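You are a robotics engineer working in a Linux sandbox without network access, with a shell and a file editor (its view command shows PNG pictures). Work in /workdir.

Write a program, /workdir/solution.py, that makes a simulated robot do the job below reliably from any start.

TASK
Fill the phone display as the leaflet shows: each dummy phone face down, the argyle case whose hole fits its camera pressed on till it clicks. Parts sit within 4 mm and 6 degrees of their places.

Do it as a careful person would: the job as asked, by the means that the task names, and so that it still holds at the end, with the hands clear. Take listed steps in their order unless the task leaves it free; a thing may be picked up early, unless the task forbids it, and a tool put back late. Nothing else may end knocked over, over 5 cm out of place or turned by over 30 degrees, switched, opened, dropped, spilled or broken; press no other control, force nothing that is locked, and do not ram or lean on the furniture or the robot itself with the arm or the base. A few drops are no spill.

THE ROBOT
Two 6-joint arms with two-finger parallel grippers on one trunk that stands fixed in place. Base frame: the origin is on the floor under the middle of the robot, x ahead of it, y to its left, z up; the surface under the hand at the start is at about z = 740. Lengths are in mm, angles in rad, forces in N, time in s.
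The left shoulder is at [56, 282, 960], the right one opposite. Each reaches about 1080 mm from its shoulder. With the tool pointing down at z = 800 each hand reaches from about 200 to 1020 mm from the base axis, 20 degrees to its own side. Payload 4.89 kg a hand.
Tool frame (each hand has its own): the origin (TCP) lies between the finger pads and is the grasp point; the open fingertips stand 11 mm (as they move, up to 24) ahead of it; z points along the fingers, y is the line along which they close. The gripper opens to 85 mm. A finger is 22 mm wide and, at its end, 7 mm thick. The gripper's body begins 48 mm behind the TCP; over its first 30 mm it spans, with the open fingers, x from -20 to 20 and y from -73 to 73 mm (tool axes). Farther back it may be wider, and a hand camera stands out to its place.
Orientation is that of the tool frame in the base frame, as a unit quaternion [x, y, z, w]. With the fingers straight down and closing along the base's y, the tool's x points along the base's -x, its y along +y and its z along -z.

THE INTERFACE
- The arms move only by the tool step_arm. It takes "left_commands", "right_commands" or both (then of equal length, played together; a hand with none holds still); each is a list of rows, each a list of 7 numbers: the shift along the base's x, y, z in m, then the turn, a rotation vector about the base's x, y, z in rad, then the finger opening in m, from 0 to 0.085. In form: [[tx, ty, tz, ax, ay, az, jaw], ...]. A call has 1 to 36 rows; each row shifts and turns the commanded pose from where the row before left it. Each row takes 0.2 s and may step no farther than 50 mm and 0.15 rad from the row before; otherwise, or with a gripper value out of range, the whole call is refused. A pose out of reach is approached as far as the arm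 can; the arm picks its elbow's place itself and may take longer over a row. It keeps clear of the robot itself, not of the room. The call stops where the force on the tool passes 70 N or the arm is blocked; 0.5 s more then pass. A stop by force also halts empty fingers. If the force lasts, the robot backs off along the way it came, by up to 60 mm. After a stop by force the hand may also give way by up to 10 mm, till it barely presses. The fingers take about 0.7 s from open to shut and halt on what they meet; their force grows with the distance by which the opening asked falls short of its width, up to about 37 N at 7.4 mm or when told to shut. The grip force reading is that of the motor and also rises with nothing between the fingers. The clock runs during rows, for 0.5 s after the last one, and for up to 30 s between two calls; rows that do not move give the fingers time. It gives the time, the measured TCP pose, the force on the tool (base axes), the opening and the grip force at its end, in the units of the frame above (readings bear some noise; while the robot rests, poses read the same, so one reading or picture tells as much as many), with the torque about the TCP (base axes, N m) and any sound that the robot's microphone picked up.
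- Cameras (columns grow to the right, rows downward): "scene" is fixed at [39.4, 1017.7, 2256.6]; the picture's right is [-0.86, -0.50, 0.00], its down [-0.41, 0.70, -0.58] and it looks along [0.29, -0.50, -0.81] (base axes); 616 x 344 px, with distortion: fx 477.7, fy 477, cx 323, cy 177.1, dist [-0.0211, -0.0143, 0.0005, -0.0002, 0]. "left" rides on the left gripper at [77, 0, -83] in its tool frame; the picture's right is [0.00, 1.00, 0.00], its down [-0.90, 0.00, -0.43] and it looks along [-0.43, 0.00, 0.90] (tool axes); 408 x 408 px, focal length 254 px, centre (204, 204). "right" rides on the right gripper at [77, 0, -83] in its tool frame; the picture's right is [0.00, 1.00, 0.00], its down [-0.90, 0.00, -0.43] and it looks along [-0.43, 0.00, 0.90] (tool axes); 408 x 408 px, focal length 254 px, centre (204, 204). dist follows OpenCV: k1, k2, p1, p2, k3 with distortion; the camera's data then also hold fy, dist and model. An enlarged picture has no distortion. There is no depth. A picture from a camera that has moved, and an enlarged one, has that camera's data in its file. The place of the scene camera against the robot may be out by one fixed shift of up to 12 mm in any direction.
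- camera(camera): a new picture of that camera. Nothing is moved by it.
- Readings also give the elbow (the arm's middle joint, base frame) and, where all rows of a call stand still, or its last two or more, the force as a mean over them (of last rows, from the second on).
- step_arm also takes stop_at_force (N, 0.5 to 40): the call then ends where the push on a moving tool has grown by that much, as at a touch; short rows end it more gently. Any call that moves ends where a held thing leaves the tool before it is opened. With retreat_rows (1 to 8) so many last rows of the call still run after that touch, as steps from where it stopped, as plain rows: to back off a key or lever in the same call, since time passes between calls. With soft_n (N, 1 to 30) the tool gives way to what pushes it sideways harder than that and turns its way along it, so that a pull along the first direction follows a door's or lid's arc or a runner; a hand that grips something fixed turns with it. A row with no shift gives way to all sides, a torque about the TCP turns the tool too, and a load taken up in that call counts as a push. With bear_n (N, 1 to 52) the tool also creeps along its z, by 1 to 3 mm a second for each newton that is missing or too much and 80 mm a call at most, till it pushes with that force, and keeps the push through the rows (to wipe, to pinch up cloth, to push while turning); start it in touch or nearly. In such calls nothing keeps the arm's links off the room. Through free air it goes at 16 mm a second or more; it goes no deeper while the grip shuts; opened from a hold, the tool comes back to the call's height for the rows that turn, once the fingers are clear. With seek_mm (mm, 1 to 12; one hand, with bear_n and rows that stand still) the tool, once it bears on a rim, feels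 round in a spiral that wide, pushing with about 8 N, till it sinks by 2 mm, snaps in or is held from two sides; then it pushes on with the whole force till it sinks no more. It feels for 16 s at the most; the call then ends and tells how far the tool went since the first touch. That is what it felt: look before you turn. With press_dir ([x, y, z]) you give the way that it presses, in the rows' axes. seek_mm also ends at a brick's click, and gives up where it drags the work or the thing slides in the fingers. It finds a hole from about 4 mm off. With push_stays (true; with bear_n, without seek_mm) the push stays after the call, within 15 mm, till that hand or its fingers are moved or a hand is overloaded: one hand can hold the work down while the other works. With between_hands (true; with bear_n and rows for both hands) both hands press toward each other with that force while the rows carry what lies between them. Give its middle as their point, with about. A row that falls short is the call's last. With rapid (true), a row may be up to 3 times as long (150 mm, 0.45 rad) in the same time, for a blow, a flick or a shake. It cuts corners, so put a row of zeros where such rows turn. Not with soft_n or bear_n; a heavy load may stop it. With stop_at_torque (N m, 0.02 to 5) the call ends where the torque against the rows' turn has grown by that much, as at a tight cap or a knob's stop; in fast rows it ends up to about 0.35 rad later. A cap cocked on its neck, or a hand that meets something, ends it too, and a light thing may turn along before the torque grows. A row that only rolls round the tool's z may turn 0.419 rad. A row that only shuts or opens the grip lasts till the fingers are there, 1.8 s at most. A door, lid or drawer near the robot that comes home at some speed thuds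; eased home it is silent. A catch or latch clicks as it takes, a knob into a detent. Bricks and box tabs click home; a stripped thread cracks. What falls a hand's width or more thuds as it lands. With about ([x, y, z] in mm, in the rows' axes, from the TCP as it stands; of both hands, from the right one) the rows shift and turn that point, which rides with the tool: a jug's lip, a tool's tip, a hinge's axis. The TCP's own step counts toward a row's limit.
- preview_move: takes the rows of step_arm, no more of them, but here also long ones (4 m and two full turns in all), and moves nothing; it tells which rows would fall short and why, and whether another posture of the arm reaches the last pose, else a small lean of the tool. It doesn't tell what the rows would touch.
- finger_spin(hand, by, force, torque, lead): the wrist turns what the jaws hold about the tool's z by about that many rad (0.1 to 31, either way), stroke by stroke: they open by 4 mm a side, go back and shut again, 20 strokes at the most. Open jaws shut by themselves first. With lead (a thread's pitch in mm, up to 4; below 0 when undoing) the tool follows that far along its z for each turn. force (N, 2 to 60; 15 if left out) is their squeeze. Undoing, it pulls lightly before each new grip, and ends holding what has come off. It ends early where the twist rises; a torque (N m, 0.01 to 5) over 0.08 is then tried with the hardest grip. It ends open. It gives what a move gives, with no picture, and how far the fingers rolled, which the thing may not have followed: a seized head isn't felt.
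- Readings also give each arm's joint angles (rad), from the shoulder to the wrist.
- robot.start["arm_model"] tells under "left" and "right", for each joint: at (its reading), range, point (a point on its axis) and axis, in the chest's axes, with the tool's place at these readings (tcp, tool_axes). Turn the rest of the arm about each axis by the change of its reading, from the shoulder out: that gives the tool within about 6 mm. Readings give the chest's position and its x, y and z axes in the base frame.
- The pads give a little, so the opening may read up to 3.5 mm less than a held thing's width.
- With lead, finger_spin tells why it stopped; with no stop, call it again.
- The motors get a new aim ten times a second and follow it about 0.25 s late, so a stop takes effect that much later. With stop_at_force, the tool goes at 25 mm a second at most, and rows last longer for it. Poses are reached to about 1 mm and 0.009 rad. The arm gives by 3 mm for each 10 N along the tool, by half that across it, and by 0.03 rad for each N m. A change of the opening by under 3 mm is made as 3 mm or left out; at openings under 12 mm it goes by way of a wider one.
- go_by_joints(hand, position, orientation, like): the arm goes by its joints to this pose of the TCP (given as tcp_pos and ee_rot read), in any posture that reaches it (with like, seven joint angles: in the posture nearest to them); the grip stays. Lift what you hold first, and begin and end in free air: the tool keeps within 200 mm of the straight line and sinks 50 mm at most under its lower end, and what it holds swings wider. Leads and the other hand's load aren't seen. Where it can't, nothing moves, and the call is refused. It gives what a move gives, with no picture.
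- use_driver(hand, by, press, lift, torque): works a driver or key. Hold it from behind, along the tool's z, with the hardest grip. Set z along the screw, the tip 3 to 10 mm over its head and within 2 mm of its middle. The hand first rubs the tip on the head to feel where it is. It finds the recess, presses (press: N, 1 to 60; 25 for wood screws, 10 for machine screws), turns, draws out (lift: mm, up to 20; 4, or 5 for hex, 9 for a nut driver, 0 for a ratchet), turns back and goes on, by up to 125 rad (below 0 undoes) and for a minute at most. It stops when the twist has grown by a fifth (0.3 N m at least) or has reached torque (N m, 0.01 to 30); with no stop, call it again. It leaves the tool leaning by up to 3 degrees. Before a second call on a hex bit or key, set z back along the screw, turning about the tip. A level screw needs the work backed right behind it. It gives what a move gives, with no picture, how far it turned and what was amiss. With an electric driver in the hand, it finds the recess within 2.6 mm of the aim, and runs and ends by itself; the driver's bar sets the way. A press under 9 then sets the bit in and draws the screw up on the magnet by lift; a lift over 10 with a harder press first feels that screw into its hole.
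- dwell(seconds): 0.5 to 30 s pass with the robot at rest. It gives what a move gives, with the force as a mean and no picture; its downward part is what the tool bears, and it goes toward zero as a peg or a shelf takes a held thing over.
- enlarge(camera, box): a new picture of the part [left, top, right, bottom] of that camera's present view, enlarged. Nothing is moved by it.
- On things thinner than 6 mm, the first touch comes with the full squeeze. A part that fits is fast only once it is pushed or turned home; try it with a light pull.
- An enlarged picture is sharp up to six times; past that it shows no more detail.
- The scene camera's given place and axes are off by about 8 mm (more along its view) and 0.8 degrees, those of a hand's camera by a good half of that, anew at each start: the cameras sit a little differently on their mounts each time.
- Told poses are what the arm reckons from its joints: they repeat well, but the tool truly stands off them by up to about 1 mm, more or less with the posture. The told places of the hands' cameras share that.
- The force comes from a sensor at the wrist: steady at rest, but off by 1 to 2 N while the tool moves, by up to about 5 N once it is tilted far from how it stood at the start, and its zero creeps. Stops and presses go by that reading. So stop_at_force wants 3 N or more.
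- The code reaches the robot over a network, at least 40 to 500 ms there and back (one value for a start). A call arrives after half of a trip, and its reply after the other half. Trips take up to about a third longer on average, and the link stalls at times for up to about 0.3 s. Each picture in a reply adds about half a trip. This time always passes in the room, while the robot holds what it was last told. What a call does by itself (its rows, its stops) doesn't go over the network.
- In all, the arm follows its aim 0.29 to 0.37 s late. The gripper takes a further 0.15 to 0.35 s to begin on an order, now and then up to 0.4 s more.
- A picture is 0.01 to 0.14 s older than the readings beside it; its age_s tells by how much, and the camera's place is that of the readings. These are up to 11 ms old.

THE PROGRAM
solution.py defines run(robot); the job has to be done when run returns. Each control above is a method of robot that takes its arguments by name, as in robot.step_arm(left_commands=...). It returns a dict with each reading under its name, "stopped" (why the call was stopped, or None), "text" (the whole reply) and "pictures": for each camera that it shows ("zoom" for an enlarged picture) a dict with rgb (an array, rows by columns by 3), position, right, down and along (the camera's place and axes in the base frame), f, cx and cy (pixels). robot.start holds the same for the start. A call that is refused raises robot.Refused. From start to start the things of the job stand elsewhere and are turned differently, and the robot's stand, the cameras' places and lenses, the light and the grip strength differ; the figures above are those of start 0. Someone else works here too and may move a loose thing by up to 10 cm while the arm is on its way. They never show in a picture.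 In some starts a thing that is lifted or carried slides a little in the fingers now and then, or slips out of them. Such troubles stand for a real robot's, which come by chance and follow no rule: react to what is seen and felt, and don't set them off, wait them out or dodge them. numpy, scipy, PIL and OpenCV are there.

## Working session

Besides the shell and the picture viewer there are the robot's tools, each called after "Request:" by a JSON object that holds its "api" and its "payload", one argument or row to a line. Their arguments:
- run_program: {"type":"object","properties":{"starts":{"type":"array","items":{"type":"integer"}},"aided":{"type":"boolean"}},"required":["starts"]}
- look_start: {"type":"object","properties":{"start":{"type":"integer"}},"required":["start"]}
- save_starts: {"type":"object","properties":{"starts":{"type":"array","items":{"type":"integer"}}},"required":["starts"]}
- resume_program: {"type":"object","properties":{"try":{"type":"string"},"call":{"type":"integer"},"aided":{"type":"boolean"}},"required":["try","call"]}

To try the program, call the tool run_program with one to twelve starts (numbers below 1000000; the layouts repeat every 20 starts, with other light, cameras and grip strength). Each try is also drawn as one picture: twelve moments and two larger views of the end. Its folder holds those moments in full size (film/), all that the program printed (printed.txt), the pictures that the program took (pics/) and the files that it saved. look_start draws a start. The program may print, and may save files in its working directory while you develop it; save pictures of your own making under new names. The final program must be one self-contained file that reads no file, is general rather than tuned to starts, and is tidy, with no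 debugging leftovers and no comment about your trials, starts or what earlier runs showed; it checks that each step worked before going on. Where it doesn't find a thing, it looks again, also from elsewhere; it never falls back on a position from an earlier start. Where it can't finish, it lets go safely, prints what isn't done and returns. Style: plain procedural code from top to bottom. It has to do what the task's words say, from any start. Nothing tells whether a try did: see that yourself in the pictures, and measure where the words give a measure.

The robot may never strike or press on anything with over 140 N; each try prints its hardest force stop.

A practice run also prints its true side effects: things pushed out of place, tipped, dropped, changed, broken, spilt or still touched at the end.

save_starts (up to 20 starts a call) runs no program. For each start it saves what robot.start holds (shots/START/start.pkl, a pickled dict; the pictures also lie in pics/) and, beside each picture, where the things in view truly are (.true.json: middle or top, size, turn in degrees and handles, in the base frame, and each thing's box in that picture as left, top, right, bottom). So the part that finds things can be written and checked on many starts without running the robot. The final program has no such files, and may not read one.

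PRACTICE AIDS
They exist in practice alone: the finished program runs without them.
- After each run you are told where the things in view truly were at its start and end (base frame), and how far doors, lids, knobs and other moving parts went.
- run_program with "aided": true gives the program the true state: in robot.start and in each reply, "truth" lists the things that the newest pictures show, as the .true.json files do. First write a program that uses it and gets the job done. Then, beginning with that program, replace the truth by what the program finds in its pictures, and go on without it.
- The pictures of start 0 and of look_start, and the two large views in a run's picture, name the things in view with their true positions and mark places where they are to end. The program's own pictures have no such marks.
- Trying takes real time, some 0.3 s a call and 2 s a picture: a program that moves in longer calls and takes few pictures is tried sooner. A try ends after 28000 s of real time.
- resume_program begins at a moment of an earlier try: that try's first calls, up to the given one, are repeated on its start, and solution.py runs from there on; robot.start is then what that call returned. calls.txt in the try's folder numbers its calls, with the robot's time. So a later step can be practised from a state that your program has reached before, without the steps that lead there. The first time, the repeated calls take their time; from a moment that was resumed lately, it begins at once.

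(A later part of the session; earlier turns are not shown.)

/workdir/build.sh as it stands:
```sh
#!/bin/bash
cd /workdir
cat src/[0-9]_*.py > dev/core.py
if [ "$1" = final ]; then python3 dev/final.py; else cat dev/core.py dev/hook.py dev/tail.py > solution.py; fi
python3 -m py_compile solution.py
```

```bash
cd /workdir && sed -n 890,1303p solution.py
```

```text
def grip_pose(width, along, pitch, flip=0, clearance=2.5):
    """The tool in a part's frame, with the fingertips at this opening just above the underside."""
    height = clearance + 11.0 * abs(np.sin(np.radians(pitch)))
    return shift(along, 0, height) @ turn("z", flip) @ turn("y", pitch) @ DOWN @ shift(z=-fingertip(width))


def strain(job, hand, pose):
    """How awkward it is for this arm to work at this pose and to look at it from above."""
    if not in_reach(job, hand, pose, raised(pose, 50.0), raised(pose, LOOK_HEIGHT)):
        return np.inf
    bearing, span, roll = posture(job, hand, pose)
    crossing = -SIDE[hand] * bearing
    return 0.3 * max(0, crossing - 30) + 0.2 * max(0, 190 - span, span - 780) + 0.3 * max(0, abs(roll) - 150)


def finger_room(job, name, pose, along):
    """The free width for a finger on the part's left and on its right."""
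    gaps = np.arange(2.0, 27.0)
    rooms = []
    for side in (1, -1):
        points = apply(pose, [[(along + x, side * (shape(name)[1] + gap), 4.0) for x in (-14, -5, 5, 14)]
                              for gap in gaps])
        blocked = np.zeros(len(gaps), bool)
        for top, half in footprints(job, name):
            blocked |= ((outside(top, half, points) < 0) & (apply(inverse(top), points)[..., 2] < 0)).any(1)
        rooms.append(gaps[blocked].min(initial=gaps[-1]))
    return np.array(rooms)


def ways(job, name, pose, target, on_mat=False):
    """Each way to take the part from this pose to the target, best first. A pocket allows fewer grips."""
    alongs, flips = ((0, 16, -16, 36, -36), (0, 180)) if on_mat else ((0, 16, -16), (0,))
    found = []
    for along in alongs:
        rooms = finger_room(job, name, pose, along)
        for hand, flip, pitch in itertools.product(HANDS, flips, (0, 10, -10, 20, -20)):
            grip = grip_pose(2 * shape(name)[1], along, pitch, flip)
            cost = strain(job, hand, pose @ grip)
            if cost < np.inf:
                cost += strain(job, hand, target @ grip) + 3 * np.maximum(0, 20 - rooms).sum()
                cost += pitch ** 2 / 10 + (along / 8) ** 2 + 2 * (hand != job["active"])
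                cost += 100 * (rooms.min() < FINGER_ROOM)
            if cost < np.inf:
                found.append({"cost": cost, "hand": hand, "grip": grip, "rooms": rooms, "target": target})
    return sorted(found, key=lambda way: way["cost"])


def free_spots(job, name):
    """Poses on the mat with room all round, spread out, the roomiest first."""
    rim = rounded(*shape(name)[:2], 0.0, 20.0)[0]
    middles = grid(job["mat"], MAT_HALF[0], MAT_HALF[1], 15.0).reshape(-1, 3)
    spots = []
    for yaw in heading(job["mat"]) + np.array([0, 60, -60]):
        points = middles[:, None] + apply(turn("z", yaw), rim)
        room = np.min([outside(top, half, points).min(1) for top, half in footprints(job, name)], 0)
        room[outside(job["mat"], MAT_HALF, points).max(1) > -8.0] = 0.0
        room = np.minimum(room, 50.0) - 0.01 * np.linalg.norm(middles - job["mat"][:3, 3], axis=1)
        while room.max() > 18.0:
            middle = middles[room.argmax()]
            spots.append(level(*middle, yaw))
            room[np.linalg.norm(middles - middle, axis=1) < 70.0] = 0.0
    return spots


def choose_way(job, name, target, aside=False):
    """The best way to the target; or to a spot on the mat, if the target is better reached from there."""
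    pose = job["parts"][name]
    options = [] if aside else ways(job, name, pose, target)
    if not options or options[0]["cost"] > 30.0:
        for spot in free_spots(job, name):
            onward = ways(job, name, spot, target)
            if onward and not close(spot, pose, 30.0, 20.0):
                options += [{**way, "cost": way["cost"] + onward[0]["cost"] + 30.0}
                            for way in ways(job, name, pose, spot, on_mat=True)[:3]]
    for way in sorted(options, key=lambda option: option["cost"])[:12]:
        hand, pick, drop = way["hand"], pose @ way["grip"], way["target"] @ way["grip"]
        take_turn(job, hand)
        if route_clear(job, hand, [raised(pick, LOOK_HEIGHT), pick, raised(pick, 50.0), raised(drop, 45.0), drop]):
            return way
    raise Trouble(f"neither arm can move the {name}")


# ---------------------------------------------------------------- handling

def inspect(job, name, hand):
    """Look at the part from above and from both sides, and note its exact pose."""
    for height in (190.0, 215.0, 170.0):
        views = [look_at(job, apply(job["parts"][name], [0, 0, 12.0]), height, hand)]
        note_parts(job, views)
        guess = job["parts"][name]
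        views += [look_at(job, apply(guess, [0, 0, 12.0]) + [0, side, 0], height, hand) for side in (70.0, -70.0)]
        pose = orient(views, name, locate(job, views, name, guess))
        if np.median([likeness(view, name, pose) for view in views]) > 0.8 * LIKE_ENOUGH:
            job["parts"][name] = pose
            return
        search(job, name)
    raise Trouble("it could not be made out")


def confirm(job, name, way):
    """Come close over the grip and make sure that the part still lies there."""
    hand, pose = way["hand"], job["parts"][name]
    travel(job, hand, raised(pose @ way["grip"], LOOK_HEIGHT))
    go(job, hand, raised(pose @ way["grip"], 45.0))
    view = look(job, hand)
    seen = fit([view], name, pose, FLAT, (2.5, 1.5, 1.0))
    if not outlined(view, name, seen) or not close(seen, pose, 3.5, 3.0):
        raise Trouble("it does not lie as it did")


def grasp(job, name, way):
    """Lower the fingers beside the part, close them, and lift it."""
    hand, width = way["hand"], 2 * shape(name)[1]
    margins = np.clip((way["rooms"] - 8.0) / 2, 2.0, 8.0)
    goal = job["parts"][name] @ shift(y=(margins[0] - margins[1]) / 2) @ way["grip"]
    job["jaw"][hand] = width + margins.sum()
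    go(job, hand, goal @ shift(z=-35.0))
    go(job, hand, goal @ shift(z=-16.0), within=1.0)
    if touch(job, hand, goal, 4.0, 5.0) and distance(tool(job, hand), goal) > 4.0:
        raise Trouble("a finger met something on the way down")
    set_jaw(job, hand, width - SQUEEZE)
    if abs(opening(job, hand) - width) > 3.5:
        raise Trouble("the fingers did not close on its sides")
    job["held"] = {"name": name, "hand": hand, "grip": way["grip"], "from": job["parts"].pop(name)}
    go(job, hand, raised(tool(job, hand), max(20.0, CARRY_Z - job["held"]["from"][2, 3])), 15.0)


def still_held(job):
    held = job["held"]
    return held is not None and abs(opening(job, held["hand"]) - 2 * shape(held["name"])[1]) < 4.0


def measure_grip(job, view):
    """See how the part now sits in the fingers."""
    name = job["held"]["name"]
    if not still_held(job):
        raise Trouble("it slipped out of the fingers")
    expected = view["tool"] @ inverse(job["held"]["grip"])
    pose = fit([view], name, expected, UNMOVED, NARROW)
    best = 1.15 * agreement([view], name, pose) + 0.03
    for x, z, pitch in itertools.product((0, -5, 5, -11, 11), (0, -4), (0, -7, 7)):
        other = fit([view], name, expected @ shift(x, 0, z) @ turn("y", pitch), SLIPPED)
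        score = agreement([view], name, other)
        if score > best:
            pose, best = other, score
    if not outlined(view, name, pose):
        raise Trouble("it could not be made out in the fingers")
    job["held"]["grip"] = inverse(pose) @ view["tool"]


def hover(job, target, height, within=2.0):
    go(job, job["held"]["hand"], raised(target, height) @ job["held"]["grip"], 35.0, within)


def lift_off(job, hand, height):
    """Go straight up from a part; the fingers open with the next move."""
    rise(job, hand, tool(job, hand)[2, 3] + height)
    job["jaw"][hand] = OPEN


def lay_down(job, target):
    """Lower the held part until it touches, and let go."""
    name, hand, grip = (job["held"][key] for key in ("name", "hand", "grip"))
    touch(job, hand, raised(target, -6.0) @ grip)
    job["parts"][name] = tool(job, hand) @ inverse(grip)
    set_jaw(job, hand, 2 * shape(name)[1] + 12.0)
    job["held"] = None
    lift_off(job, hand, 30.0)


def put_on(job, spot):
    """Carry the held part to a free spot and lay it there."""
    hover(job, spot, max(15.0, CARRY_Z - spot[2, 3]))
    hover(job, spot, 18.0)
    lay_down(job, spot)


def put_in_pocket(job, seat):
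    """Carry the held part to its seat on the display, measuring both anew from close by, and lay it there."""
    name, hand = job["held"]["name"], job["held"]["hand"]
    low = 11.0 if name in PHONES else 20.0
    for height in (CARRY_Z - job["display"][2, 3], low):
        hover(job, job["display"] @ seat, height)
        view = look(job, hand)
        measure_grip(job, view)
        follow_display(job, view)
    hover(job, job["display"] @ seat, low, 0.4)
    lay_down(job, job["display"] @ seat)


def let_go(job):
    """After trouble: put back what is still held, and get the open hand clear."""
    held = job["held"]
    if still_held(job):
        try:
            put_on(job, held["from"])
        except Trouble as trouble:
            print(f"{held['name']}: {trouble}")
    if still_held(job):
        here = tool(job, held["hand"]) @ inverse(held["grip"])
        lay_down(job, raised(here, TABLE_Z - here[2, 3]))
    if job["held"] is not None:
        here = tool(job, held["hand"]) @ inverse(held["grip"])
        job["parts"][held["name"]], job["held"] = level(*here[:2, 3], job["mat"][2, 3], heading(here)), None
    hand = job["active"]
    if job["jaw"][hand] < 2 * PHONE_SHAPE[1]:
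        set_jaw(job, hand, min(OPEN, opening(job, hand) + 12.0))
    rise(job, hand, TABLE_Z + 110.0)
    set_jaw(job, hand, OPEN)


def set_fingertips_on(job, spot):
    """Lower the nearly shut fingers of the better placed hand onto a spot, or just past it; give that hand."""
    options = []
    for hand, flip, along, pitch in itertools.product(HANDS, (0, 180), (0, 11, -11), (0, 10, -10, 20, -20)):
        pose = spot @ turn("z", flip) @ grip_pose(20.0, along, pitch, clearance=0.0)
        cost = strain(job, hand, pose) + flip + abs(pitch) + abs(along + 11 * np.sign(pitch)) / 2
        options.append((cost + 5 * (hand != job["active"]), hand, pose))
    _, hand, pose = min(options, key=lambda option: option[0])
    travel(job, hand, raised(pose, 50.0))
    set_jaw(job, hand, 20.0)
    go(job, hand, raised(pose, 14.0))
    touch(job, hand, raised(pose, -6.0))
    return hand


def slide_clear(job, name, rooms):
    """Slide the part away from a neighbour that leaves no room for a finger.

    On the display it is drawn aside by its top. The mat grips too well for that: there it is pushed by an end.
    """
    pose = job["parts"][name]
    if ground(job, pose) > job["mat"][2, 3]:
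        moved = pose @ shift(y=16.0 if rooms[0] > rooms[1] else -16.0)
        hand = set_fingertips_on(job, pose @ shift(z=12.0))
        glide(job, hand, moved @ inverse(pose) @ tool(job, hand), 2.0, bear_n=6, press_dir=[0, 0, -1])
    else:
        pushes = [(finger_room(job, name, pose @ shift(sign * far), sign * 36.0).min() < 16.0, far,
                   distance(pose @ shift(sign), job["mat"]), sign) for far in (12, 24, 38) for sign in (1, -1)]
        _, far, _, sign = min(pushes)
        moved = pose @ shift(sign * far)
        hand = set_fingertips_on(job, pose @ shift(-sign * (shape(name)[0] + 20.0), 0.0, 10.0))
        touch(job, hand, moved @ shift(sign * 9.0) @ inverse(pose) @ tool(job, hand), 3.0, 14.0)
    job["parts"][name] = moved
    lift_off(job, hand, 40.0)


def bring(job, name, seat, aside=False):
    """Take the part to its seat on the display, by way of a spot on the mat if need be."""
    for _ in range(4):
        if name in job["parts"] and failures(job, name, job["parts"][name]) >= 2:
            del job["parts"][name]
        if name not in job["parts"]:
            search(job, name)
        job["tried"].append((name, job["parts"][name]))
        target = job["display"] @ seat
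        inspect(job, name, choose_way(job, name, target, aside)["hand"])
        way = choose_way(job, name, target, aside)
        confirm(job, name, way)
        if way["rooms"].min() < FINGER_ROOM:
            slide_clear(job, name, way["rooms"])
            continue
        grasp(job, name, way)
        measure_grip(job, look(job, way["hand"]))
        job["tried"].clear()
        if way["target"] is target:
            put_in_pocket(job, seat)
            return
        put_on(job, way["target"])
        if aside:
            return
    raise Trouble("no arm got it to the display")


def check_pocket(job, name, height=170.0):
    """Look at the part's pocket; give the part's pose on the display if it lies about there, else None."""
    seat = pocket(place_of(name))
    view = look_at(job, apply(job["display"] @ seat, [-20.0, 0, 0]), height, job["active"])
    follow_display(job, view)
    pose = orient([view], name, refine([view], name, job["display"] @ seat, FLAT))
    if not outlined(view, name, pose) or colour_miss(view, name, pose) > 1.5:
        return None
    job["parts"][name] = pose
    return inverse(job["display"]) @ pose


def press(job, name):
    """Press the case down with the fingertips until it clicks."""
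    hand = set_fingertips_on(job, job["display"] @ pocket(place_of(name)) @ shift(z=14.0))
    for force in (34, 48):
        if not job["clicked"]:
            play(job, hand, still(job, hand, 14), bear_n=force, soft_n=3, press_dir=[0, 0, -1])
    lift_off(job, hand, 40.0)


# ---------------------------------------------------------------- the job

def new_job(robot):
    start = robot.start
    shoulders = {hand: np.add(start["arm_model"][hand]["point"][0], start["chest position"]) for hand in HANDS}
    return {"robot": robot, "reading": start, "shoulder": shoulders, "jaw": dict.fromkeys(HANDS, OPEN),
            "active": HANDS[0], "mount": {hand: np.zeros(6) for hand in HANDS},
            "mat tone": dict.fromkeys(HANDS, tones(MAT_COLOUR)), "mat": None, "display": None,
            "display lost": False, "parts": {}, "tried": [], "held": None, "clicked": False,
            "joined": set(), "done": set()}


def get_bearings(job, _):
    """Find the display, calibrate both hand cameras on it, and look for the parts."""
    for hand in HANDS:
        park(job, hand)
    find_display(job)
    heights = []
    for hand in HANDS:
        calibrate(job, hand)
        heights.append(job["display"][2, 3])
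    job["mat"] = job["display"] @ shift(MAT_X, 0, np.mean(heights) - heights[-1] - PLATE_THICKNESS)
    survey(job, -140, 380)


def seated(pose, name, within):
    return pose is not None and close(pose, pocket(place_of(name)), within, within)


def seat_phone(job, name):
    job["done"].discard(name)
    bring(job, name, pocket(place_of(name)))
    if not seated(check_pocket(job, name), name, 2.5):
        raise Trouble("it does not lie well in its pocket")
    job["done"].add(name)


def bare_phone(job, name):
    """The pose on the display of this case's phone, with the case out of the way; None if it is in the case."""
    home, phone = pocket(place_of(name)), PHONES[place_of(name)]
    in_the_way = name in job["parts"] and close(job["parts"][name], job["display"] @ home, 50.0, 181.0)
    if in_the_way:
        bring(job, name, home, aside=True)
    pose = check_pocket(job, phone)
    if name in job["joined"] or in_the_way and pose is None:
        job["joined"].add(name)
        job["parts"].pop(phone, None)
        return None
    if not seated(pose, phone, 3.5):
        find_display_again(job)
        pose = check_pocket(job, phone)
    if not seated(pose, phone, 3.5):
        persist(job, seat_phone, phone)
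        raise Trouble("its phone had to be seated again")
    return pose


def fit_case(job, name):
    """Lay the case on its phone and press it home."""
    home, under = pocket(place_of(name)), bare_phone(job, name)
    if under is not None:
        home = level(*(0.7 * under[:2, 3] + 0.3 * home[:2, 3]), 0.0, 0.7 * heading(under))
    job["clicked"] = False
    bring(job, name, home)
    if not seated(check_pocket(job, name), name, 4.5):
        raise Trouble("it does not lie well on its phone")
    press(job, name)
    if not job["clicked"] and name not in job["joined"]:
        raise Trouble("it did not click")
    job["joined"].add(name)
    job["done"].add(name)


def check_finished(job, name):
    """Make sure that the cased phone lies in its pocket; put it back there if two looks say that it does not."""
    if name in job["done"]:
        if seated(check_pocket(job, name), name, 3.0):
            return
        find_display_again(job)
        if seated(check_pocket(job, name, 220.0), name, 3.0):
            return
        job["done"].remove(name)
    fit_case(job, name)


def persist(job, step, name):
    """Do a step, starting it afresh after each trouble; tell whether it worked."""
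    job["tried"].clear()
    for _ in range(8):
        try:
            if job["display lost"]:
                find_display_again(job)
            step(job, name)
            return True
        except (Trouble, job["robot"].Refused) as trouble:
            print(f"{name}: {trouble}")
            let_go(job)
    return False


def run(robot):
    job = new_job(robot)
    try:
        for hand in HANDS:
            draw_back(job, hand)
        if persist(job, get_bearings, "display"):
            for name in PHONES:
                persist(job, seat_phone, name)
            for phone, name in zip(PHONES, CASES):
                if phone in job["done"]:
                    persist(job, fit_case, name)
            for name in [name for name in CASES if name in job["done"]]:
                persist(job, check_finished, name)
        for hand in HANDS:
            park(job, hand)
    except (Trouble, robot.Refused) as trouble:
        print(f"Stopped: {trouble}")
    missing = [name for name in PHONES + CASES if name not in job["done"]]
    print("Not done: " + ", ".join(missing) if missing else "The display is filled.")
```

```bash
cd /workdir && for f in dev/hook.py dev/tail.py dev/final.py dev/offline.py dev/mont.py dev/logs.py dev/summ.py dev/ed.py; do echo "=== $f"; cat $f; done; sed -n 1,110p runs/032_start175973/calls.txt | cut -c1-140
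```

```text
=== dev/hook.py


_NAME={'white dummy phone':'white phone','gold dummy phone':'gold phone','black dummy phone':'black phone','green dummy phone':'green phone','red dummy phone':'red phone',
'small grey argyle case':'grey case','small blue argyle case':'blue case','small pink argyle case':'pink case','small purple argyle case':'purple case','small clear argyle case':'clear case','phone display':'display'}
_REC=[]
import builtins as _bi
def print(*a,**k):
    s=' '.join(str(x) for x in a)
    with open('dbg.txt','a') as g: g.write(s+'\n')
    if not s.startswith(('#','CAL')): _bi.print(s,flush=True)
def _hook(rec): _REC.append(rec)
def _six(p):
    return np.r_[p[:3,3],Rotation.from_matrix(p[:3,:3]).as_rotvec(degrees=True)]
def report(kind,name,pose,values,views,rel=None):
    import pickle
    if name=='all':
        for n,p in values.items(): report(kind,n,p,[],[])
        return
    rec=_REC[0]; t={_NAME.get(k):v for k,v in rec.truth.items()}.get(name)
    f=lambda a:'('+' '.join(f'{x:.1f}' for x in a)+')'
    s=f"#{rec.n} {kind:8s}{name:12s} {f(pose[:3,3])} h{heading(pose):.1f} s{slope(pose):.1f}"
    if t and kind in('inspect','confirm','grip','survey','pocket','display'):
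        c=apply(pose,[0,0,-2.25 if name=='display' else 7 if name in PHONES else 6.5])
        s+=f" err{f(c-t['centre'])} dh{wrap(heading(pose)-t['yaw']-90):.1f} T{t.get('tilt')}"
    if rel is not None: s+=' rel'+f(_six(rel))
    s+=' '+' '.join(f'{v:.2f}' if isinstance(v,(float,np.floating)) else str(v) for v in values)
    print(s,flush=True)
    with open('fits.pkl','ab') as g:
        pickle.dump(dict(kind=kind,name=name,pose=pose,n=rec.n,truth=t,rel=rel,values=values,views=[{k:(v[k].astype(np.uint8) if k=='rgb' else v[k]) for k in('camera','tool','f','centre','rgb','free')}|{'mat':tones(v['smooth'][0,0])-v['tones'][0,0]} for v in views]),g)

def slope(pose):
    return np.degrees(np.arccos(min(1.0, abs(pose[2, 2]))))
=== dev/tail.py


# ======== development recorder ========
import pickle as _pk, time as _tm
class _Rec:
    def __init__(s, robot):
        s._r = robot; s.start = robot.start; s.Refused = robot.Refused
        s._f = open('log.pkl', 'wb'); _pk.dump(('start', {}, robot.start), s._f); s.truth = {}; s.n = 0
    def __getattr__(s, name):
        def call(**kw):
            try:
                r = getattr(s._r, name)(**kw)
            except s.Refused as e:
                _pk.dump((name, kw, str(e)), s._f); s._f.flush(); raise
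            s.n += 1
            _pk.dump((name, kw, r), s._f); s._f.flush()
            for t in r.get('truth') or []: s.truth[t['name']] = t
            return r
        return call
_run = run
def run(robot):
    r = _Rec(robot)
    if '_hook' in globals(): _hook(r)
    t = _tm.process_time()
    _run(r)
    print('CPU', round(_tm.process_time() - t, 1))
=== dev/final.py
import re
s=open('/workdir/dev/core.py').read().replace('def report(*args):\n    pass\n\n\n','')
s='\n'.join(l for l in s.split('\n') if not l.strip().startswith(('report(',"print('CAL'")))
s=re.sub(r'\n+(# -{20,} )',r'\n\n\n\1',s).rstrip()+'\n'
open('/workdir/solution.py','w').write(s)
=== dev/offline.py
"""Rebuild views from a logged run."""
import sys,re,glob,pickle,numpy as np
sys.path.insert(0,'/workdir/dev')
from logs import load
import core as C
from scipy.spatial.transform import Rotation
NAME={'white dummy phone':'white phone','gold dummy phone':'gold phone','black dummy phone':'black phone','green dummy phone':'green phone','red dummy phone':'red phone',
'small grey argyle case':'grey case','small blue argyle case':'blue case','small pink argyle case':'pink case','small purple argyle case':'purple case','small clear argyle case':'clear case','phone display':'display'}
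class Fake:
    def __init__(s,r): s.r=r
    def camera(s,camera): return s.r
def truth_pose(t):
    n=NAME[t['name']]; c=np.array(t['centre'],float)
    if n=='display': return C.level(c[0],c[1],c[2]+2,t['yaw']+90)
    return C.level(c[0],c[1],c[2]-(7 if 'phone' in n else 6.4),t['yaw']+90)
def views(d):
    L=load(d); txt=open(d+'/dbg.txt' if glob.glob(d+'/dbg.txt') else d+'/printed.txt').read()
    job=C.new_job(type('R',(),{'start':L[0][2]}))
    for h,m,p,y in re.findall(r'CAL (\w+) \[(.*?)\] \[(.*?)\] (\S+)',txt):
        job['mount'][h]=np.array(m.split(),float); job['display']=C.level(*np.array(p.split(),float),float(y))
    out=[];T={}
    for i,(n,kw,r) in enumerate(L):
        if isinstance(r,str): continue
        if 'left_tcp_pos' in r: job['reading']=r
        now={NAME[t['name']]:t for t in r.get('truth') or [] if t['name'] in NAME}
        T.update(now)
        if n=='camera':
            job['robot']=Fake(r); v=C.look(job,kw['camera']); v['hand']=kw['camera']; v['call']=i; v['truth']=dict(T); v['now']=now; v['width']=C.opening(job,kw['camera']); out.append(v)
    return job,out,T
import cv2
def overlay(v,n,p,k=4,pad=14,mask=False,crop=True):
    tb=C.probes(v,n,p); px=C.project(v,C.apply(p,tb[:,:3]))
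    im=np.clip(v['rgb'],0,255).astype(np.uint8)[...,::-1].copy()
    if mask: im[cv2.Canny(v['free'],50,100)>0]=(0,255,255)
    x0,y0=np.clip(px.min(0)-pad,0,400).astype(int); x1,y1=np.clip(px.max(0)+pad,8,408).astype(int)
    if not crop: x0=y0=0;x1=y1=408
    im=cv2.resize(im[y0:y1,x0:x1],None,fx=k,fy=k,interpolation=cv2.INTER_CUBIC)
    out,off,st,seen=C.find_edges(v,p,tb,2.0)
    f=lambda q:tuple(((q-[x0,y0]+.5)*k-.5).round().astype(int))
    for q,o,d,s,se in zip(px,out,off,st,seen):
        cv2.circle(im,f(q),1,(0,255,0) if se else (128,128,128),-1)
        if s>0.05 and abs(d)>.4: cv2.circle(im,f(q+o*d),1,(0,0,255),-1)
    return im
def fits(d):
    out=[]
    with open(d+'/fits.pkl','rb') as f:
        while True:
            try: r=pickle.load(f)
            except EOFError: break
            for v in r['views']:
                v['rgb']=v['rgb'].astype(np.float32); v['smooth']=cv2.GaussianBlur(v['rgb'],(0,0),0.6); v['tones']=C.tones(v['smooth'])-v['mat']
            out.append(r)
    return out
def show(d,kinds,names=None,out='/tmp/m.png',cols=4,k=2,crop=True,sel=None):
    from mont import mont
    I=[]
    for r in fits(d):
        if r['kind'] in kinds and (not names or r['name'] in names) and (not sel or r['n'] in sel):
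            for v in r['views']:
                im=overlay(v,r['name'],r['pose'],k,25,True,crop); cv2.putText(im,f"{r['n']} {r['kind']}",(2,12),0,.45,(255,255,255)); I.append(im)
    mont(I,out,cols)
=== dev/mont.py
import sys,cv2,numpy as np
def mont(files,out,cols=3,size=None,label=False):
    ims=[cv2.imread(f) if isinstance(f,str) else f for f in files]
    if size: ims=[cv2.resize(i,None,fx=size,fy=size,interpolation=cv2.INTER_CUBIC if size>1 else cv2.INTER_AREA) for i in ims]
    h=max(i.shape[0] for i in ims); w=max(i.shape[1] for i in ims)
    rows=(len(ims)+cols-1)//cols
    W=np.zeros((rows*h,cols*w,3),np.uint8)
    for k,i in enumerate(ims):
        if i.ndim==2: i=np.dstack([i]*3)
        W[k//cols*h:k//cols*h+i.shape[0],k%cols*w:k%cols*w+i.shape[1]]=i
    cv2.imwrite(out,W)
if __name__=='__main__':
    mont(sys.argv[4:],sys.argv[1],int(sys.argv[2]),float(sys.argv[3]))
=== dev/logs.py
import pickle,sys
def load(d):
    out=[]
    with open(d+'/log.pkl','rb') as f:
        while True:
            try: out.append(pickle.load(f))
            except EOFError: break
    return out
if __name__=='__main__':
    L=load(sys.argv[1]); a=int(sys.argv[2]) if len(sys.argv)>2 else 0; b=int(sys.argv[3]) if len(sys.argv)>3 else len(L)
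    for i,(n,kw,r) in list(enumerate(L))[a:b]:
        k={x:(len(v) if x.endswith('commands') else v) for x,v in kw.items()}
        if isinstance(r,str): print(i,n,k,'REFUSED',r); continue
        s=''
        for h in ('left','right'):
            if h+'_tcp_pos' in r and (h+'_commands' in kw or n in('start','dwell')):
                s+=f" {h} {r[h+'_tcp_pos']} F{r[h+'_ft_force']} w{r[h+'_gripper_width']} g{r[h+'_grasp_force']} q{r[h+'_joint angles']}"
        heard=[l for l in r.get('text','').split('\n') if 'heard' in l]
        print(i,n,k,r.get('time'),s,r.get('stopped') or '',heard or '')
=== dev/summ.py
"""One short summary per run: troubles, worst errors, margins."""
import sys,re,glob,numpy as np
sys.path.insert(0,'/workdir/dev')
from logs import load
for d in sys.argv[1:]:
    L=open(d+'/dbg.txt' if glob.glob(d+'/dbg.txt') else d+'/printed.txt').read().split('\n'); out=[]
    st={}
    for l in L:
        if l.startswith('#'):
            k=l.split()[1]; m=re.search(r'err\((.*?)\) dh(\S+)',l); r=re.search(r'rel\((.*?)\)(.*)',l)
            if m:
                e=np.array(m[1].split(),float); st.setdefault(k,[]).append(np.r_[abs(e),abs(float(m[2]))])
                if k!='survey' and (abs(e).max()>2.5 or abs(float(m[2]))>2): out.append('   ! '+l[:170])
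            if k=='grip':
                s=np.array(r[1].split(),float)
                if abs(s).max()>2: out.append('   slip? '+l[:190])
            if k=='way' and (float(r[2].split()[0])>25 or 'False' in l): out.append('   '+l[:150])
            if k=='pressed' and 'False' in l: out.append('   '+l[:150])
        elif l and not l.startswith(('CAL','CPU','The display is')): out.append('   '+l[:110])
    G=load(d); F=[(np.linalg.norm(r[h+'_ft_force']),i) for i,(n,kw,r) in enumerate(G) if isinstance(r,dict) and 'left_ft_force' in r for h in('left','right') if 'bear_n' not in kw]
    stops=[(i,r['stopped'][:40]) for i,(n,kw,r) in enumerate(G) if isinstance(r,dict) and r.get('stopped') and 'stop_at_force' not in kw and 'held thing' not in r['stopped']]
    heard=[(i,re.search('heard: (.*)',r['text'])[1][:20]) for i,(n,kw,r) in enumerate(G) if isinstance(r,dict) and 'heard' in r.get('text','')]
    print(d,' '.join(f"{k}{np.max(v,0).round(1)}" for k,v in st.items() if k in('inspect','grip','pocket')),'F%.0f@%d'%max(F),stops,'snaps',sum('snap' in h for _,h in heard),[h for h in heard if 'snap' not in h[1]])
    print('\n'.join(out))
=== dev/ed.py
def sub(p,pairs):
    s=open(p).read()
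    for a,b in pairs:
        assert s.count(a)==1,(p,a,s.count(a))
        s=s.replace(a,b)
    open(p,'w').write(s)
def between(p,a,b,new):
    s=open(p).read(); i=s.index(a); j=s.index(b,i) if b else len(s)
    open(p,'w').write(s[:i]+new+s[j:])
1 2.1 s step_arm
2 3.6 s step_arm
3 5.2 s step_arm
4 7.6 s step_arm
5 10.8 s step_arm
6 14.2 s step_arm
7 15.5 s step_arm
8 15.8 s camera
9 18.3 s step_arm
10 18.6 s camera
11 23.3 s step_arm
12 23.6 s camera
13 26.5 s step_arm
14 26.8 s camera
15 31.3 s step_arm
16 31.6 s camera
17 37.1 s step_arm
18 37.4 s camera
19 41.5 s step_arm
20 41.8 s camera
21 45.4 s step_arm
22 49.4 s step_arm
23 53.8 s step_arm
24 54.0 s camera
25 57.0 s step_arm
26 57.3 s camera
27 61.8 s step_arm
28 62.1 s camera
29 67.6 s step_arm
30 67.9 s camera
31 72.0 s step_arm
32 72.3 s camera
33 75.8 s step_arm
34 80.4 s step_arm
35 83.8 s step_arm
36 84.0 s camera
37 87.2 s step_arm
38 87.5 s camera
39 90.6 s step_arm
40 93.8 s step_arm
41 94.1 s camera
42 97.0 s step_arm
43 97.3 s camera
44 109.0 s step_arm
45 109.3 s preview_move
46 113.3 s step_arm
47 113.6 s camera
48 116.1 s step_arm
49 116.4 s camera
50 118.9 s step_arm
51 119.2 s camera
52 120.1 s preview_move
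53 122.3 s step_arm
54 123.9 s step_arm
55 124.2 s camera
56 126.4 s step_arm
57 127.8 s step_arm
58 130.3 s step_arm
59 132.3 s step_arm
60 134.7 s step_arm
61 135.0 s camera
62 138.2 s step_arm
63 138.5 s camera
64 140.7 s step_arm
65 141.0 s camera
66 144.3 s step_arm
67 145.6 s step_arm
68 148.5 s step_arm
69 150.3 s step_arm
70 151.7 s step_arm
71 153.2 s step_arm
72 154.6 s step_arm
73 158.6 s step_arm
74 160.0 s step_arm
75 160.3 s camera
76 163.1 s step_arm
77 163.3 s camera
78 168.7 s step_arm
79 168.9 s camera
80 170.0 s preview_move
81 172.4 s step_arm
82 172.7 s camera
83 175.2 s step_arm
84 175.5 s camera
85 178.1 s step_arm
86 178.3 s camera
87 179.7 s preview_move
88 181.9 s step_arm
89 183.4 s step_arm
90 183.7 s camera
91 186.0 s step_arm
92 187.4 s step_arm
93 189.9 s step_arm
94 191.7 s step_arm
95 194.1 s step_arm
96 194.4 s camera
97 197.8 s step_arm
98 198.1 s camera
99 200.6 s step_arm
100 200.9 s camera
101 204.3 s step_arm
102 205.6 s step_arm
103 208.6 s step_arm
104 210.8 s step_arm
105 212.2 s step_arm
106 213.7 s step_arm
107 215.1 s step_arm
108 219.1 s step_arm
109 220.5 s step_arm
110 220.7 s camera
```

```bash
cd /workdir && ls runs/032_start175973/pics | head -70 | tr '\n' ' '; cat runs/032_start175973/pics/$(ls runs/032_start175973/pics | grep json | sed -n 20p)
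```

```text
000_left.json 000_left.png 000_right.json 000_right.png 000_scene.json 000_scene.png 010_left.json 010_left.png 013_right.json 013_right.png 016_left.json 016_left.png 018_left.json 018_left.png 021_left.json 021_left.png 024_left.json 024_left.png 026_left.json 026_left.png 032_right.json 032_right.png 034_right.json 034_right.png 037_right.json 037_right.png 040_right.json 040_right.png 042_right.json 042_right.png 048_left.json 048_left.png 050_left.json 050_left.png 054_right.json 054_right.png 057_right.json 057_right.png 062_left.json 062_left.png 065_left.json 065_left.png 067_left.json 067_left.png 072_left.json 072_left.png 079_left.json 079_left.png 082_left.json 082_left.png 084_left.json 084_left.png 096_left.json 096_left.png 099_right.json 099_right.png 101_left.json 101_left.png 105_left.json 105_left.png 107_left.json 107_left.png 109_left.json 109_left.png 114_left.json 114_left.png 121_left.json 121_left.png 123_left.json 123_left.png {"position": [302.9, 297.3, 950.8], "right": [0.004, 1.0, 0.0019], "down": [0.9783, -0.0043, 0.2074], "along": [0.2074, 0.001, -0.9783], "f": 254.0, "cx": 204.0, "cy": 204.0, "age_s": 0.04}
```

```bash
cd /workdir && P=runs/032_start175973/pics; python dev/mont.py /tmp/m.png 3 1.2 $P/016_left.png $P/018_left.png $P/079_left.png $P/082_left.png $P/084_left.png $P/101_left.png
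```

```text
(no output)
```

View /tmp/m.png

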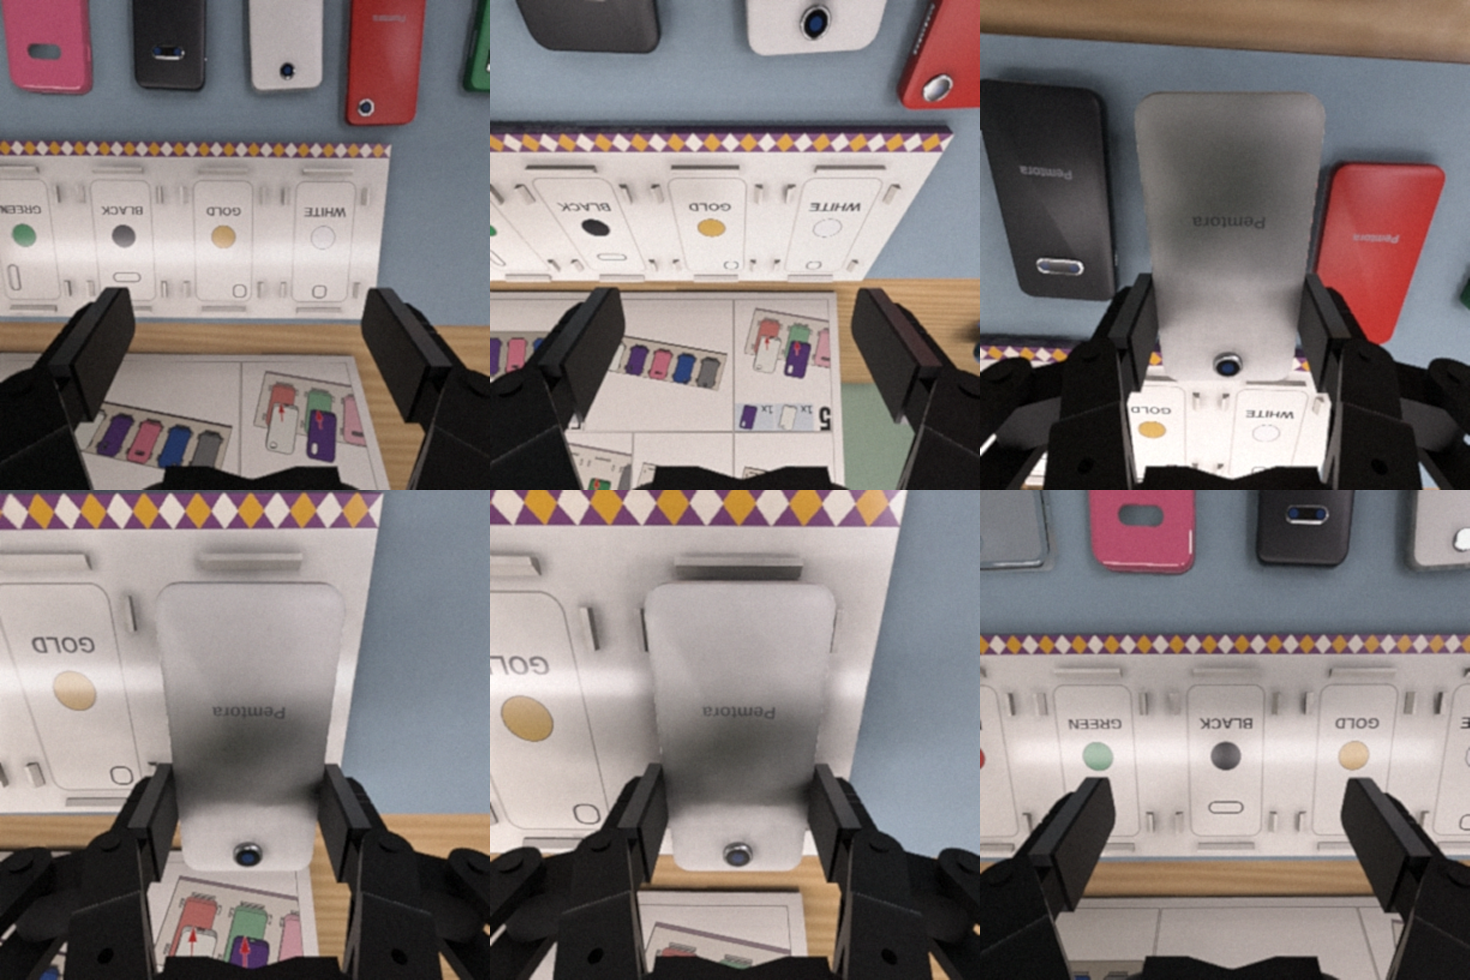

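```bash
cd /workdir && ./build.sh && grep -n "report(" src/*.py | cut -c1-170 && sed -n '/^def put_in_pocket/,/^def let_go/p' src/7_handling.py
```

```text
src/7_handling.py:12:        report("inspect", name, pose, [likeness(view, name, pose) for view in views], views, inverse(pose) @ guess)
src/7_handling.py:27:    report("confirm", name, seen, [likeness(view, name, seen), support(view, name, seen), colour_miss(view, name, seen), mark_contrast(view, name, se
src/7_handling.py:67:    report("grip", name, pose, [best, support(view, name, pose), clarity(view, name, pose).round(2)], [view], inverse(expected) @ pose)
src/7_handling.py:88:    report("laid", name, job["parts"][name], [], [], inverse(target) @ job["parts"][name])
src/7_handling.py:110:        report("display", "display", job["display"], [], [view])
src/7_handling.py:169:    report("slid", name, job["parts"][name], [rooms, job["reading"][hand + "_ft_force"]], [])
src/7_handling.py:185:        report("way", name, way["target"], [way["cost"], way["hand"], way["rooms"], way["target"] is target], [], way["grip"])
src/7_handling.py:207:    report("pocket", name, pose, [likeness(view, name, pose), support(view, name, pose), colour_miss(view, name, pose), mark_contrast(view, name, po
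src/7_handling.py:220:    report("pressed", name, tool(job, hand), [job["clicked"]], [])
src/9_main.py:4:def report(*args):
src/9_main.py:30:    report("survey", "all", None, job["parts"], [])
def put_in_pocket(job, seat):
    """Carry the held part to its seat on the display, measuring both anew from close by, and lay it there."""
    name, hand = job["held"]["name"], job["held"]["hand"]
    low = 11.0 if name in PHONES else 20.0
    for height in (CARRY_Z - job["display"][2, 3], low):
        hover(job, job["display"] @ seat, height)
        view = look(job, hand)
        measure_grip(job, view)
        follow_display(job, view)
        report("display", "display", job["display"], [], [view])
    hover(job, job["display"] @ seat, low, 0.4)
    lay_down(job, job["display"] @ seat)


def let_go(job):
```

Request:
{"api": "run_program", "payload": {
  "starts": [175973,187294,243899],
  "aided": true
}}

```text
start 175973: the program ran to its end; ended at 1345 s after 774 calls; force stops 0; side effects: none; picture: runs/033_start175973/film.png
truly, at the start (base frame, mm): white dummy phone middle [303.0, 297.0, 755.0], turned -87.0 degrees; gold dummy phone middle [332.0, 610.0, 754.0], turned -3.0 degrees; black dummy phone middle [303.0, 211.0, 755.0], turned -92.0 degrees; green dummy phone middle [303.0, 469.0, 755.0], turned -93.0 degrees; red dummy phone middle [328.0, 373.0, 755.0], turned -88.0 degrees; small grey argyle case middle [303.0, -53.0, 754.0], turned -87.0 degrees; small blue argyle case middle [242.0, -284.0, 752.0], turned -87.0 degrees; small pink argyle case middle [303.0, 119.0, 754.0], turned -92.0 degrees; small purple argyle case middle [303.0, -139.0, 754.0], turned -91.0 degrees; small clear argyle case middle [303.0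, 33.0, 754.0], turned -88.0 degrees; leaflet middle [690.0, 165.0, 873.0], turned -90.0 degrees; phone display middle [473.0, 165.0, 755.0], turned -90.0 degrees; blue polishing cloth middle [659.0, 674.0, 758.0], its own corners [[599.0, 747.0, 749.0], [637.0, 665.0, 741.0], [646.0, 619.0, 744.0], [712.0, 754.0, 741.0]], 26% lying open; phone work mat middle [395.0, 165.0, 744.0], turned -90.0 degrees
truly, at the end (base frame, mm): white dummy phone middle [306.0, 297.0, 755.0], turned -87.0 degrees; gold dummy phone middle [480.0, 250.0, 764.0], turned -90.0 degrees; black dummy phone middle [480.0, 164.0, 764.0], turned -90.0 degrees; green dummy phone middle [480.0, 80.0, 764.0], turned -90.0 degrees; red dummy phone middle [480.0, -5.0, 764.0], turned -90.0 degrees; small grey argyle case middle [303.0, -53.0, 754.0], turned -87.0 degrees; small blue argyle case middle [480.0, 250.0, 764.0], turned -90.0 degrees; small pink argyle case middle [480.0, 164.0, 764.0], turned -90.0 degrees; small purple argyle case middle [480.0, 80.0, 764.0], turned -90.0 degrees; small clear argyle case middle [480.0, -5.0, 764.0], turned -90.0 degrees
white phone: the display is not where it was
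white phone: the display is not where it was
white phone: the display is not where it was
white phone: the display is not where it was
white phone: the display is not where it was
white phone: the display is not where it was
white phone: the display is not where it was
white phone: the display is not where it was
red phone: the display is not where it was
red phone: the display is not where it was
red phone: the display is not where it was
red phone: the display is not where it was
Not done: white phone, grey case
CPU 155.8

start 187294: the program ran to its end; ended at 761 s after 467 calls; force stops 0; side effects: none; picture: runs/033_start187294/film.png
truly, at the start (base frame, mm): white dummy phone middle [403.0, 147.0, 755.0], turned -87.0 degrees; gold dummy phone middle [402.0, 491.0, 752.0], turned -15.0 degrees; black dummy phone middle [403.0, 61.0, 755.0], turned -92.0 degrees; green dummy phone middle [403.0, 319.0, 755.0], turned -93.0 degrees; red dummy phone middle [403.0, 233.0, 755.0], turned -89.0 degrees; small grey argyle case middle [403.0, -203.0, 754.0], turned -87.0 degrees; small blue argyle case middle [431.0, -405.0, 754.0], turned 28.0 degrees; small pink argyle case middle [403.0, -31.0, 754.0], turned -92.0 degrees; small purple argyle case middle [403.0, -289.0, 754.0], turned -91.0 degrees; small clear argyle case middle [403.0, -117.0, 754.0], turned -88.0 degrees; phone display middle [573.0, 15.0, 755.0], turned -90.0 degrees; phone work mat middle [495.0, 15.0, 744.0], turned -90.0 degrees; leaflet middle [790.0, 15.0, 873.0], turned -90.0 degrees; purple t-shirt middle [819.0, -567.0, 784.0], its own corners (two of the hem, then the upper outer ends) [[912.0, -559.0, 743.0], [808.0, -586.0, 742.0], [899.0, -439.0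, 752.0], [887.0, -627.0, 741.0]], the middle of its top edge [708.0, -535.0, 744.0], 12% lying open
truly, at the end (base frame, mm): white dummy phone middle [581.0, 186.0, 764.0], turned -90.0 degrees; gold dummy phone middle [580.0, 100.0, 764.0], turned -90.0 degrees; black dummy phone middle [580.0, 16.0, 764.0], turned -90.0 degrees; green dummy phone middle [580.0, -70.0, 764.0], turned -90.0 degrees; red dummy phone middle [580.0, -155.0, 764.0], turned -90.0 degrees; small grey argyle case middle [581.0, 186.0, 764.0], turned -90.0 degrees; small blue argyle case middle [580.0, 100.0, 764.0], turned -90.0 degrees; small pink argyle case middle [580.0, 16.0, 764.0], turned -90.0 degrees; small purple argyle case middle [580.0, -70.0, 764.0], turned -90.0 degrees; small clear argyle case middle [580.0, -155.0, 764.0], turned -90.0 degrees
white phone: the left arm was stopped: stopped in row 9 (left hand): the held thing left the tool; the commanded pose is now the measured one
green phone: the left arm was stopped: stopped in row 14 (left hand): the held thing left the tool; the commanded pose is now the measured one
The display is filled.
CPU 84.8

start 243899: the program ran to its end; ended at 1329 s after 686 calls; force stops 0; side effects: none; picture: runs/033_start243899/film.png
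truly, at the start (base frame, mm): white dummy phone middle [603.0, 247.0, 755.0], turned -87.0 degrees; gold dummy phone middle [594.0, 619.0, 747.0], turned -54.0 degrees; black dummy phone middle [603.0, 161.0, 755.0], turned -92.0 degrees; green dummy phone middle [603.0, 419.0, 755.0], turned -93.0 degrees; red dummy phone middle [603.0, 333.0, 755.0], turned -89.0 degrees; small grey argyle case middle [603.0, -103.0, 754.0], turned -87.0 degrees; small blue argyle case middle [569.0, -316.0, 754.0], turned -6.0 degrees; small pink argyle case middle [603.0, 69.0, 754.0], turned -92.0 degrees; small purple argyle case middle [692.0, -254.0, 754.0], turned -66.0 degrees; small clear argyle case middle [603.0, -17.0, 754.0], turned -88.0 degrees; phone work mat middle [695.0, 115.0, 744.0], turned -90.0 degrees; phone display middle [773.0, 115.0, 755.0], turned -90.0 degrees
truly, at the end (base frame, mm): black dummy phone middle [780.0, 115.0, 764.0], turned -90.0 degrees; green dummy phone middle [780.0, 30.0, 764.0], turned -90.0 degrees; red dummy phone middle [780.0, -55.0, 764.0], turned -90.0 degrees; small grey argyle case middle [780.0, 285.0, 764.0], turned -90.0 degrees; small blue argyle case middle [780.0, 199.0, 764.0], turned -90.0 degrees; small pink argyle case middle [780.0, 115.0, 764.0], turned -90.0 degrees; small purple argyle case middle [780.0, 30.0, 764.0], turned -90.0 degrees; small clear argyle case middle [780.0, -55.0, 764.0], turned -90.0 degrees
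grey case: it does not lie as it did
blue case: it could not be made out
blue case: it could not be made out
blue case: it could not be made out
blue case: it could not be made out
blue case: it could not be made out
The display is filled.
CPU 146.6
```

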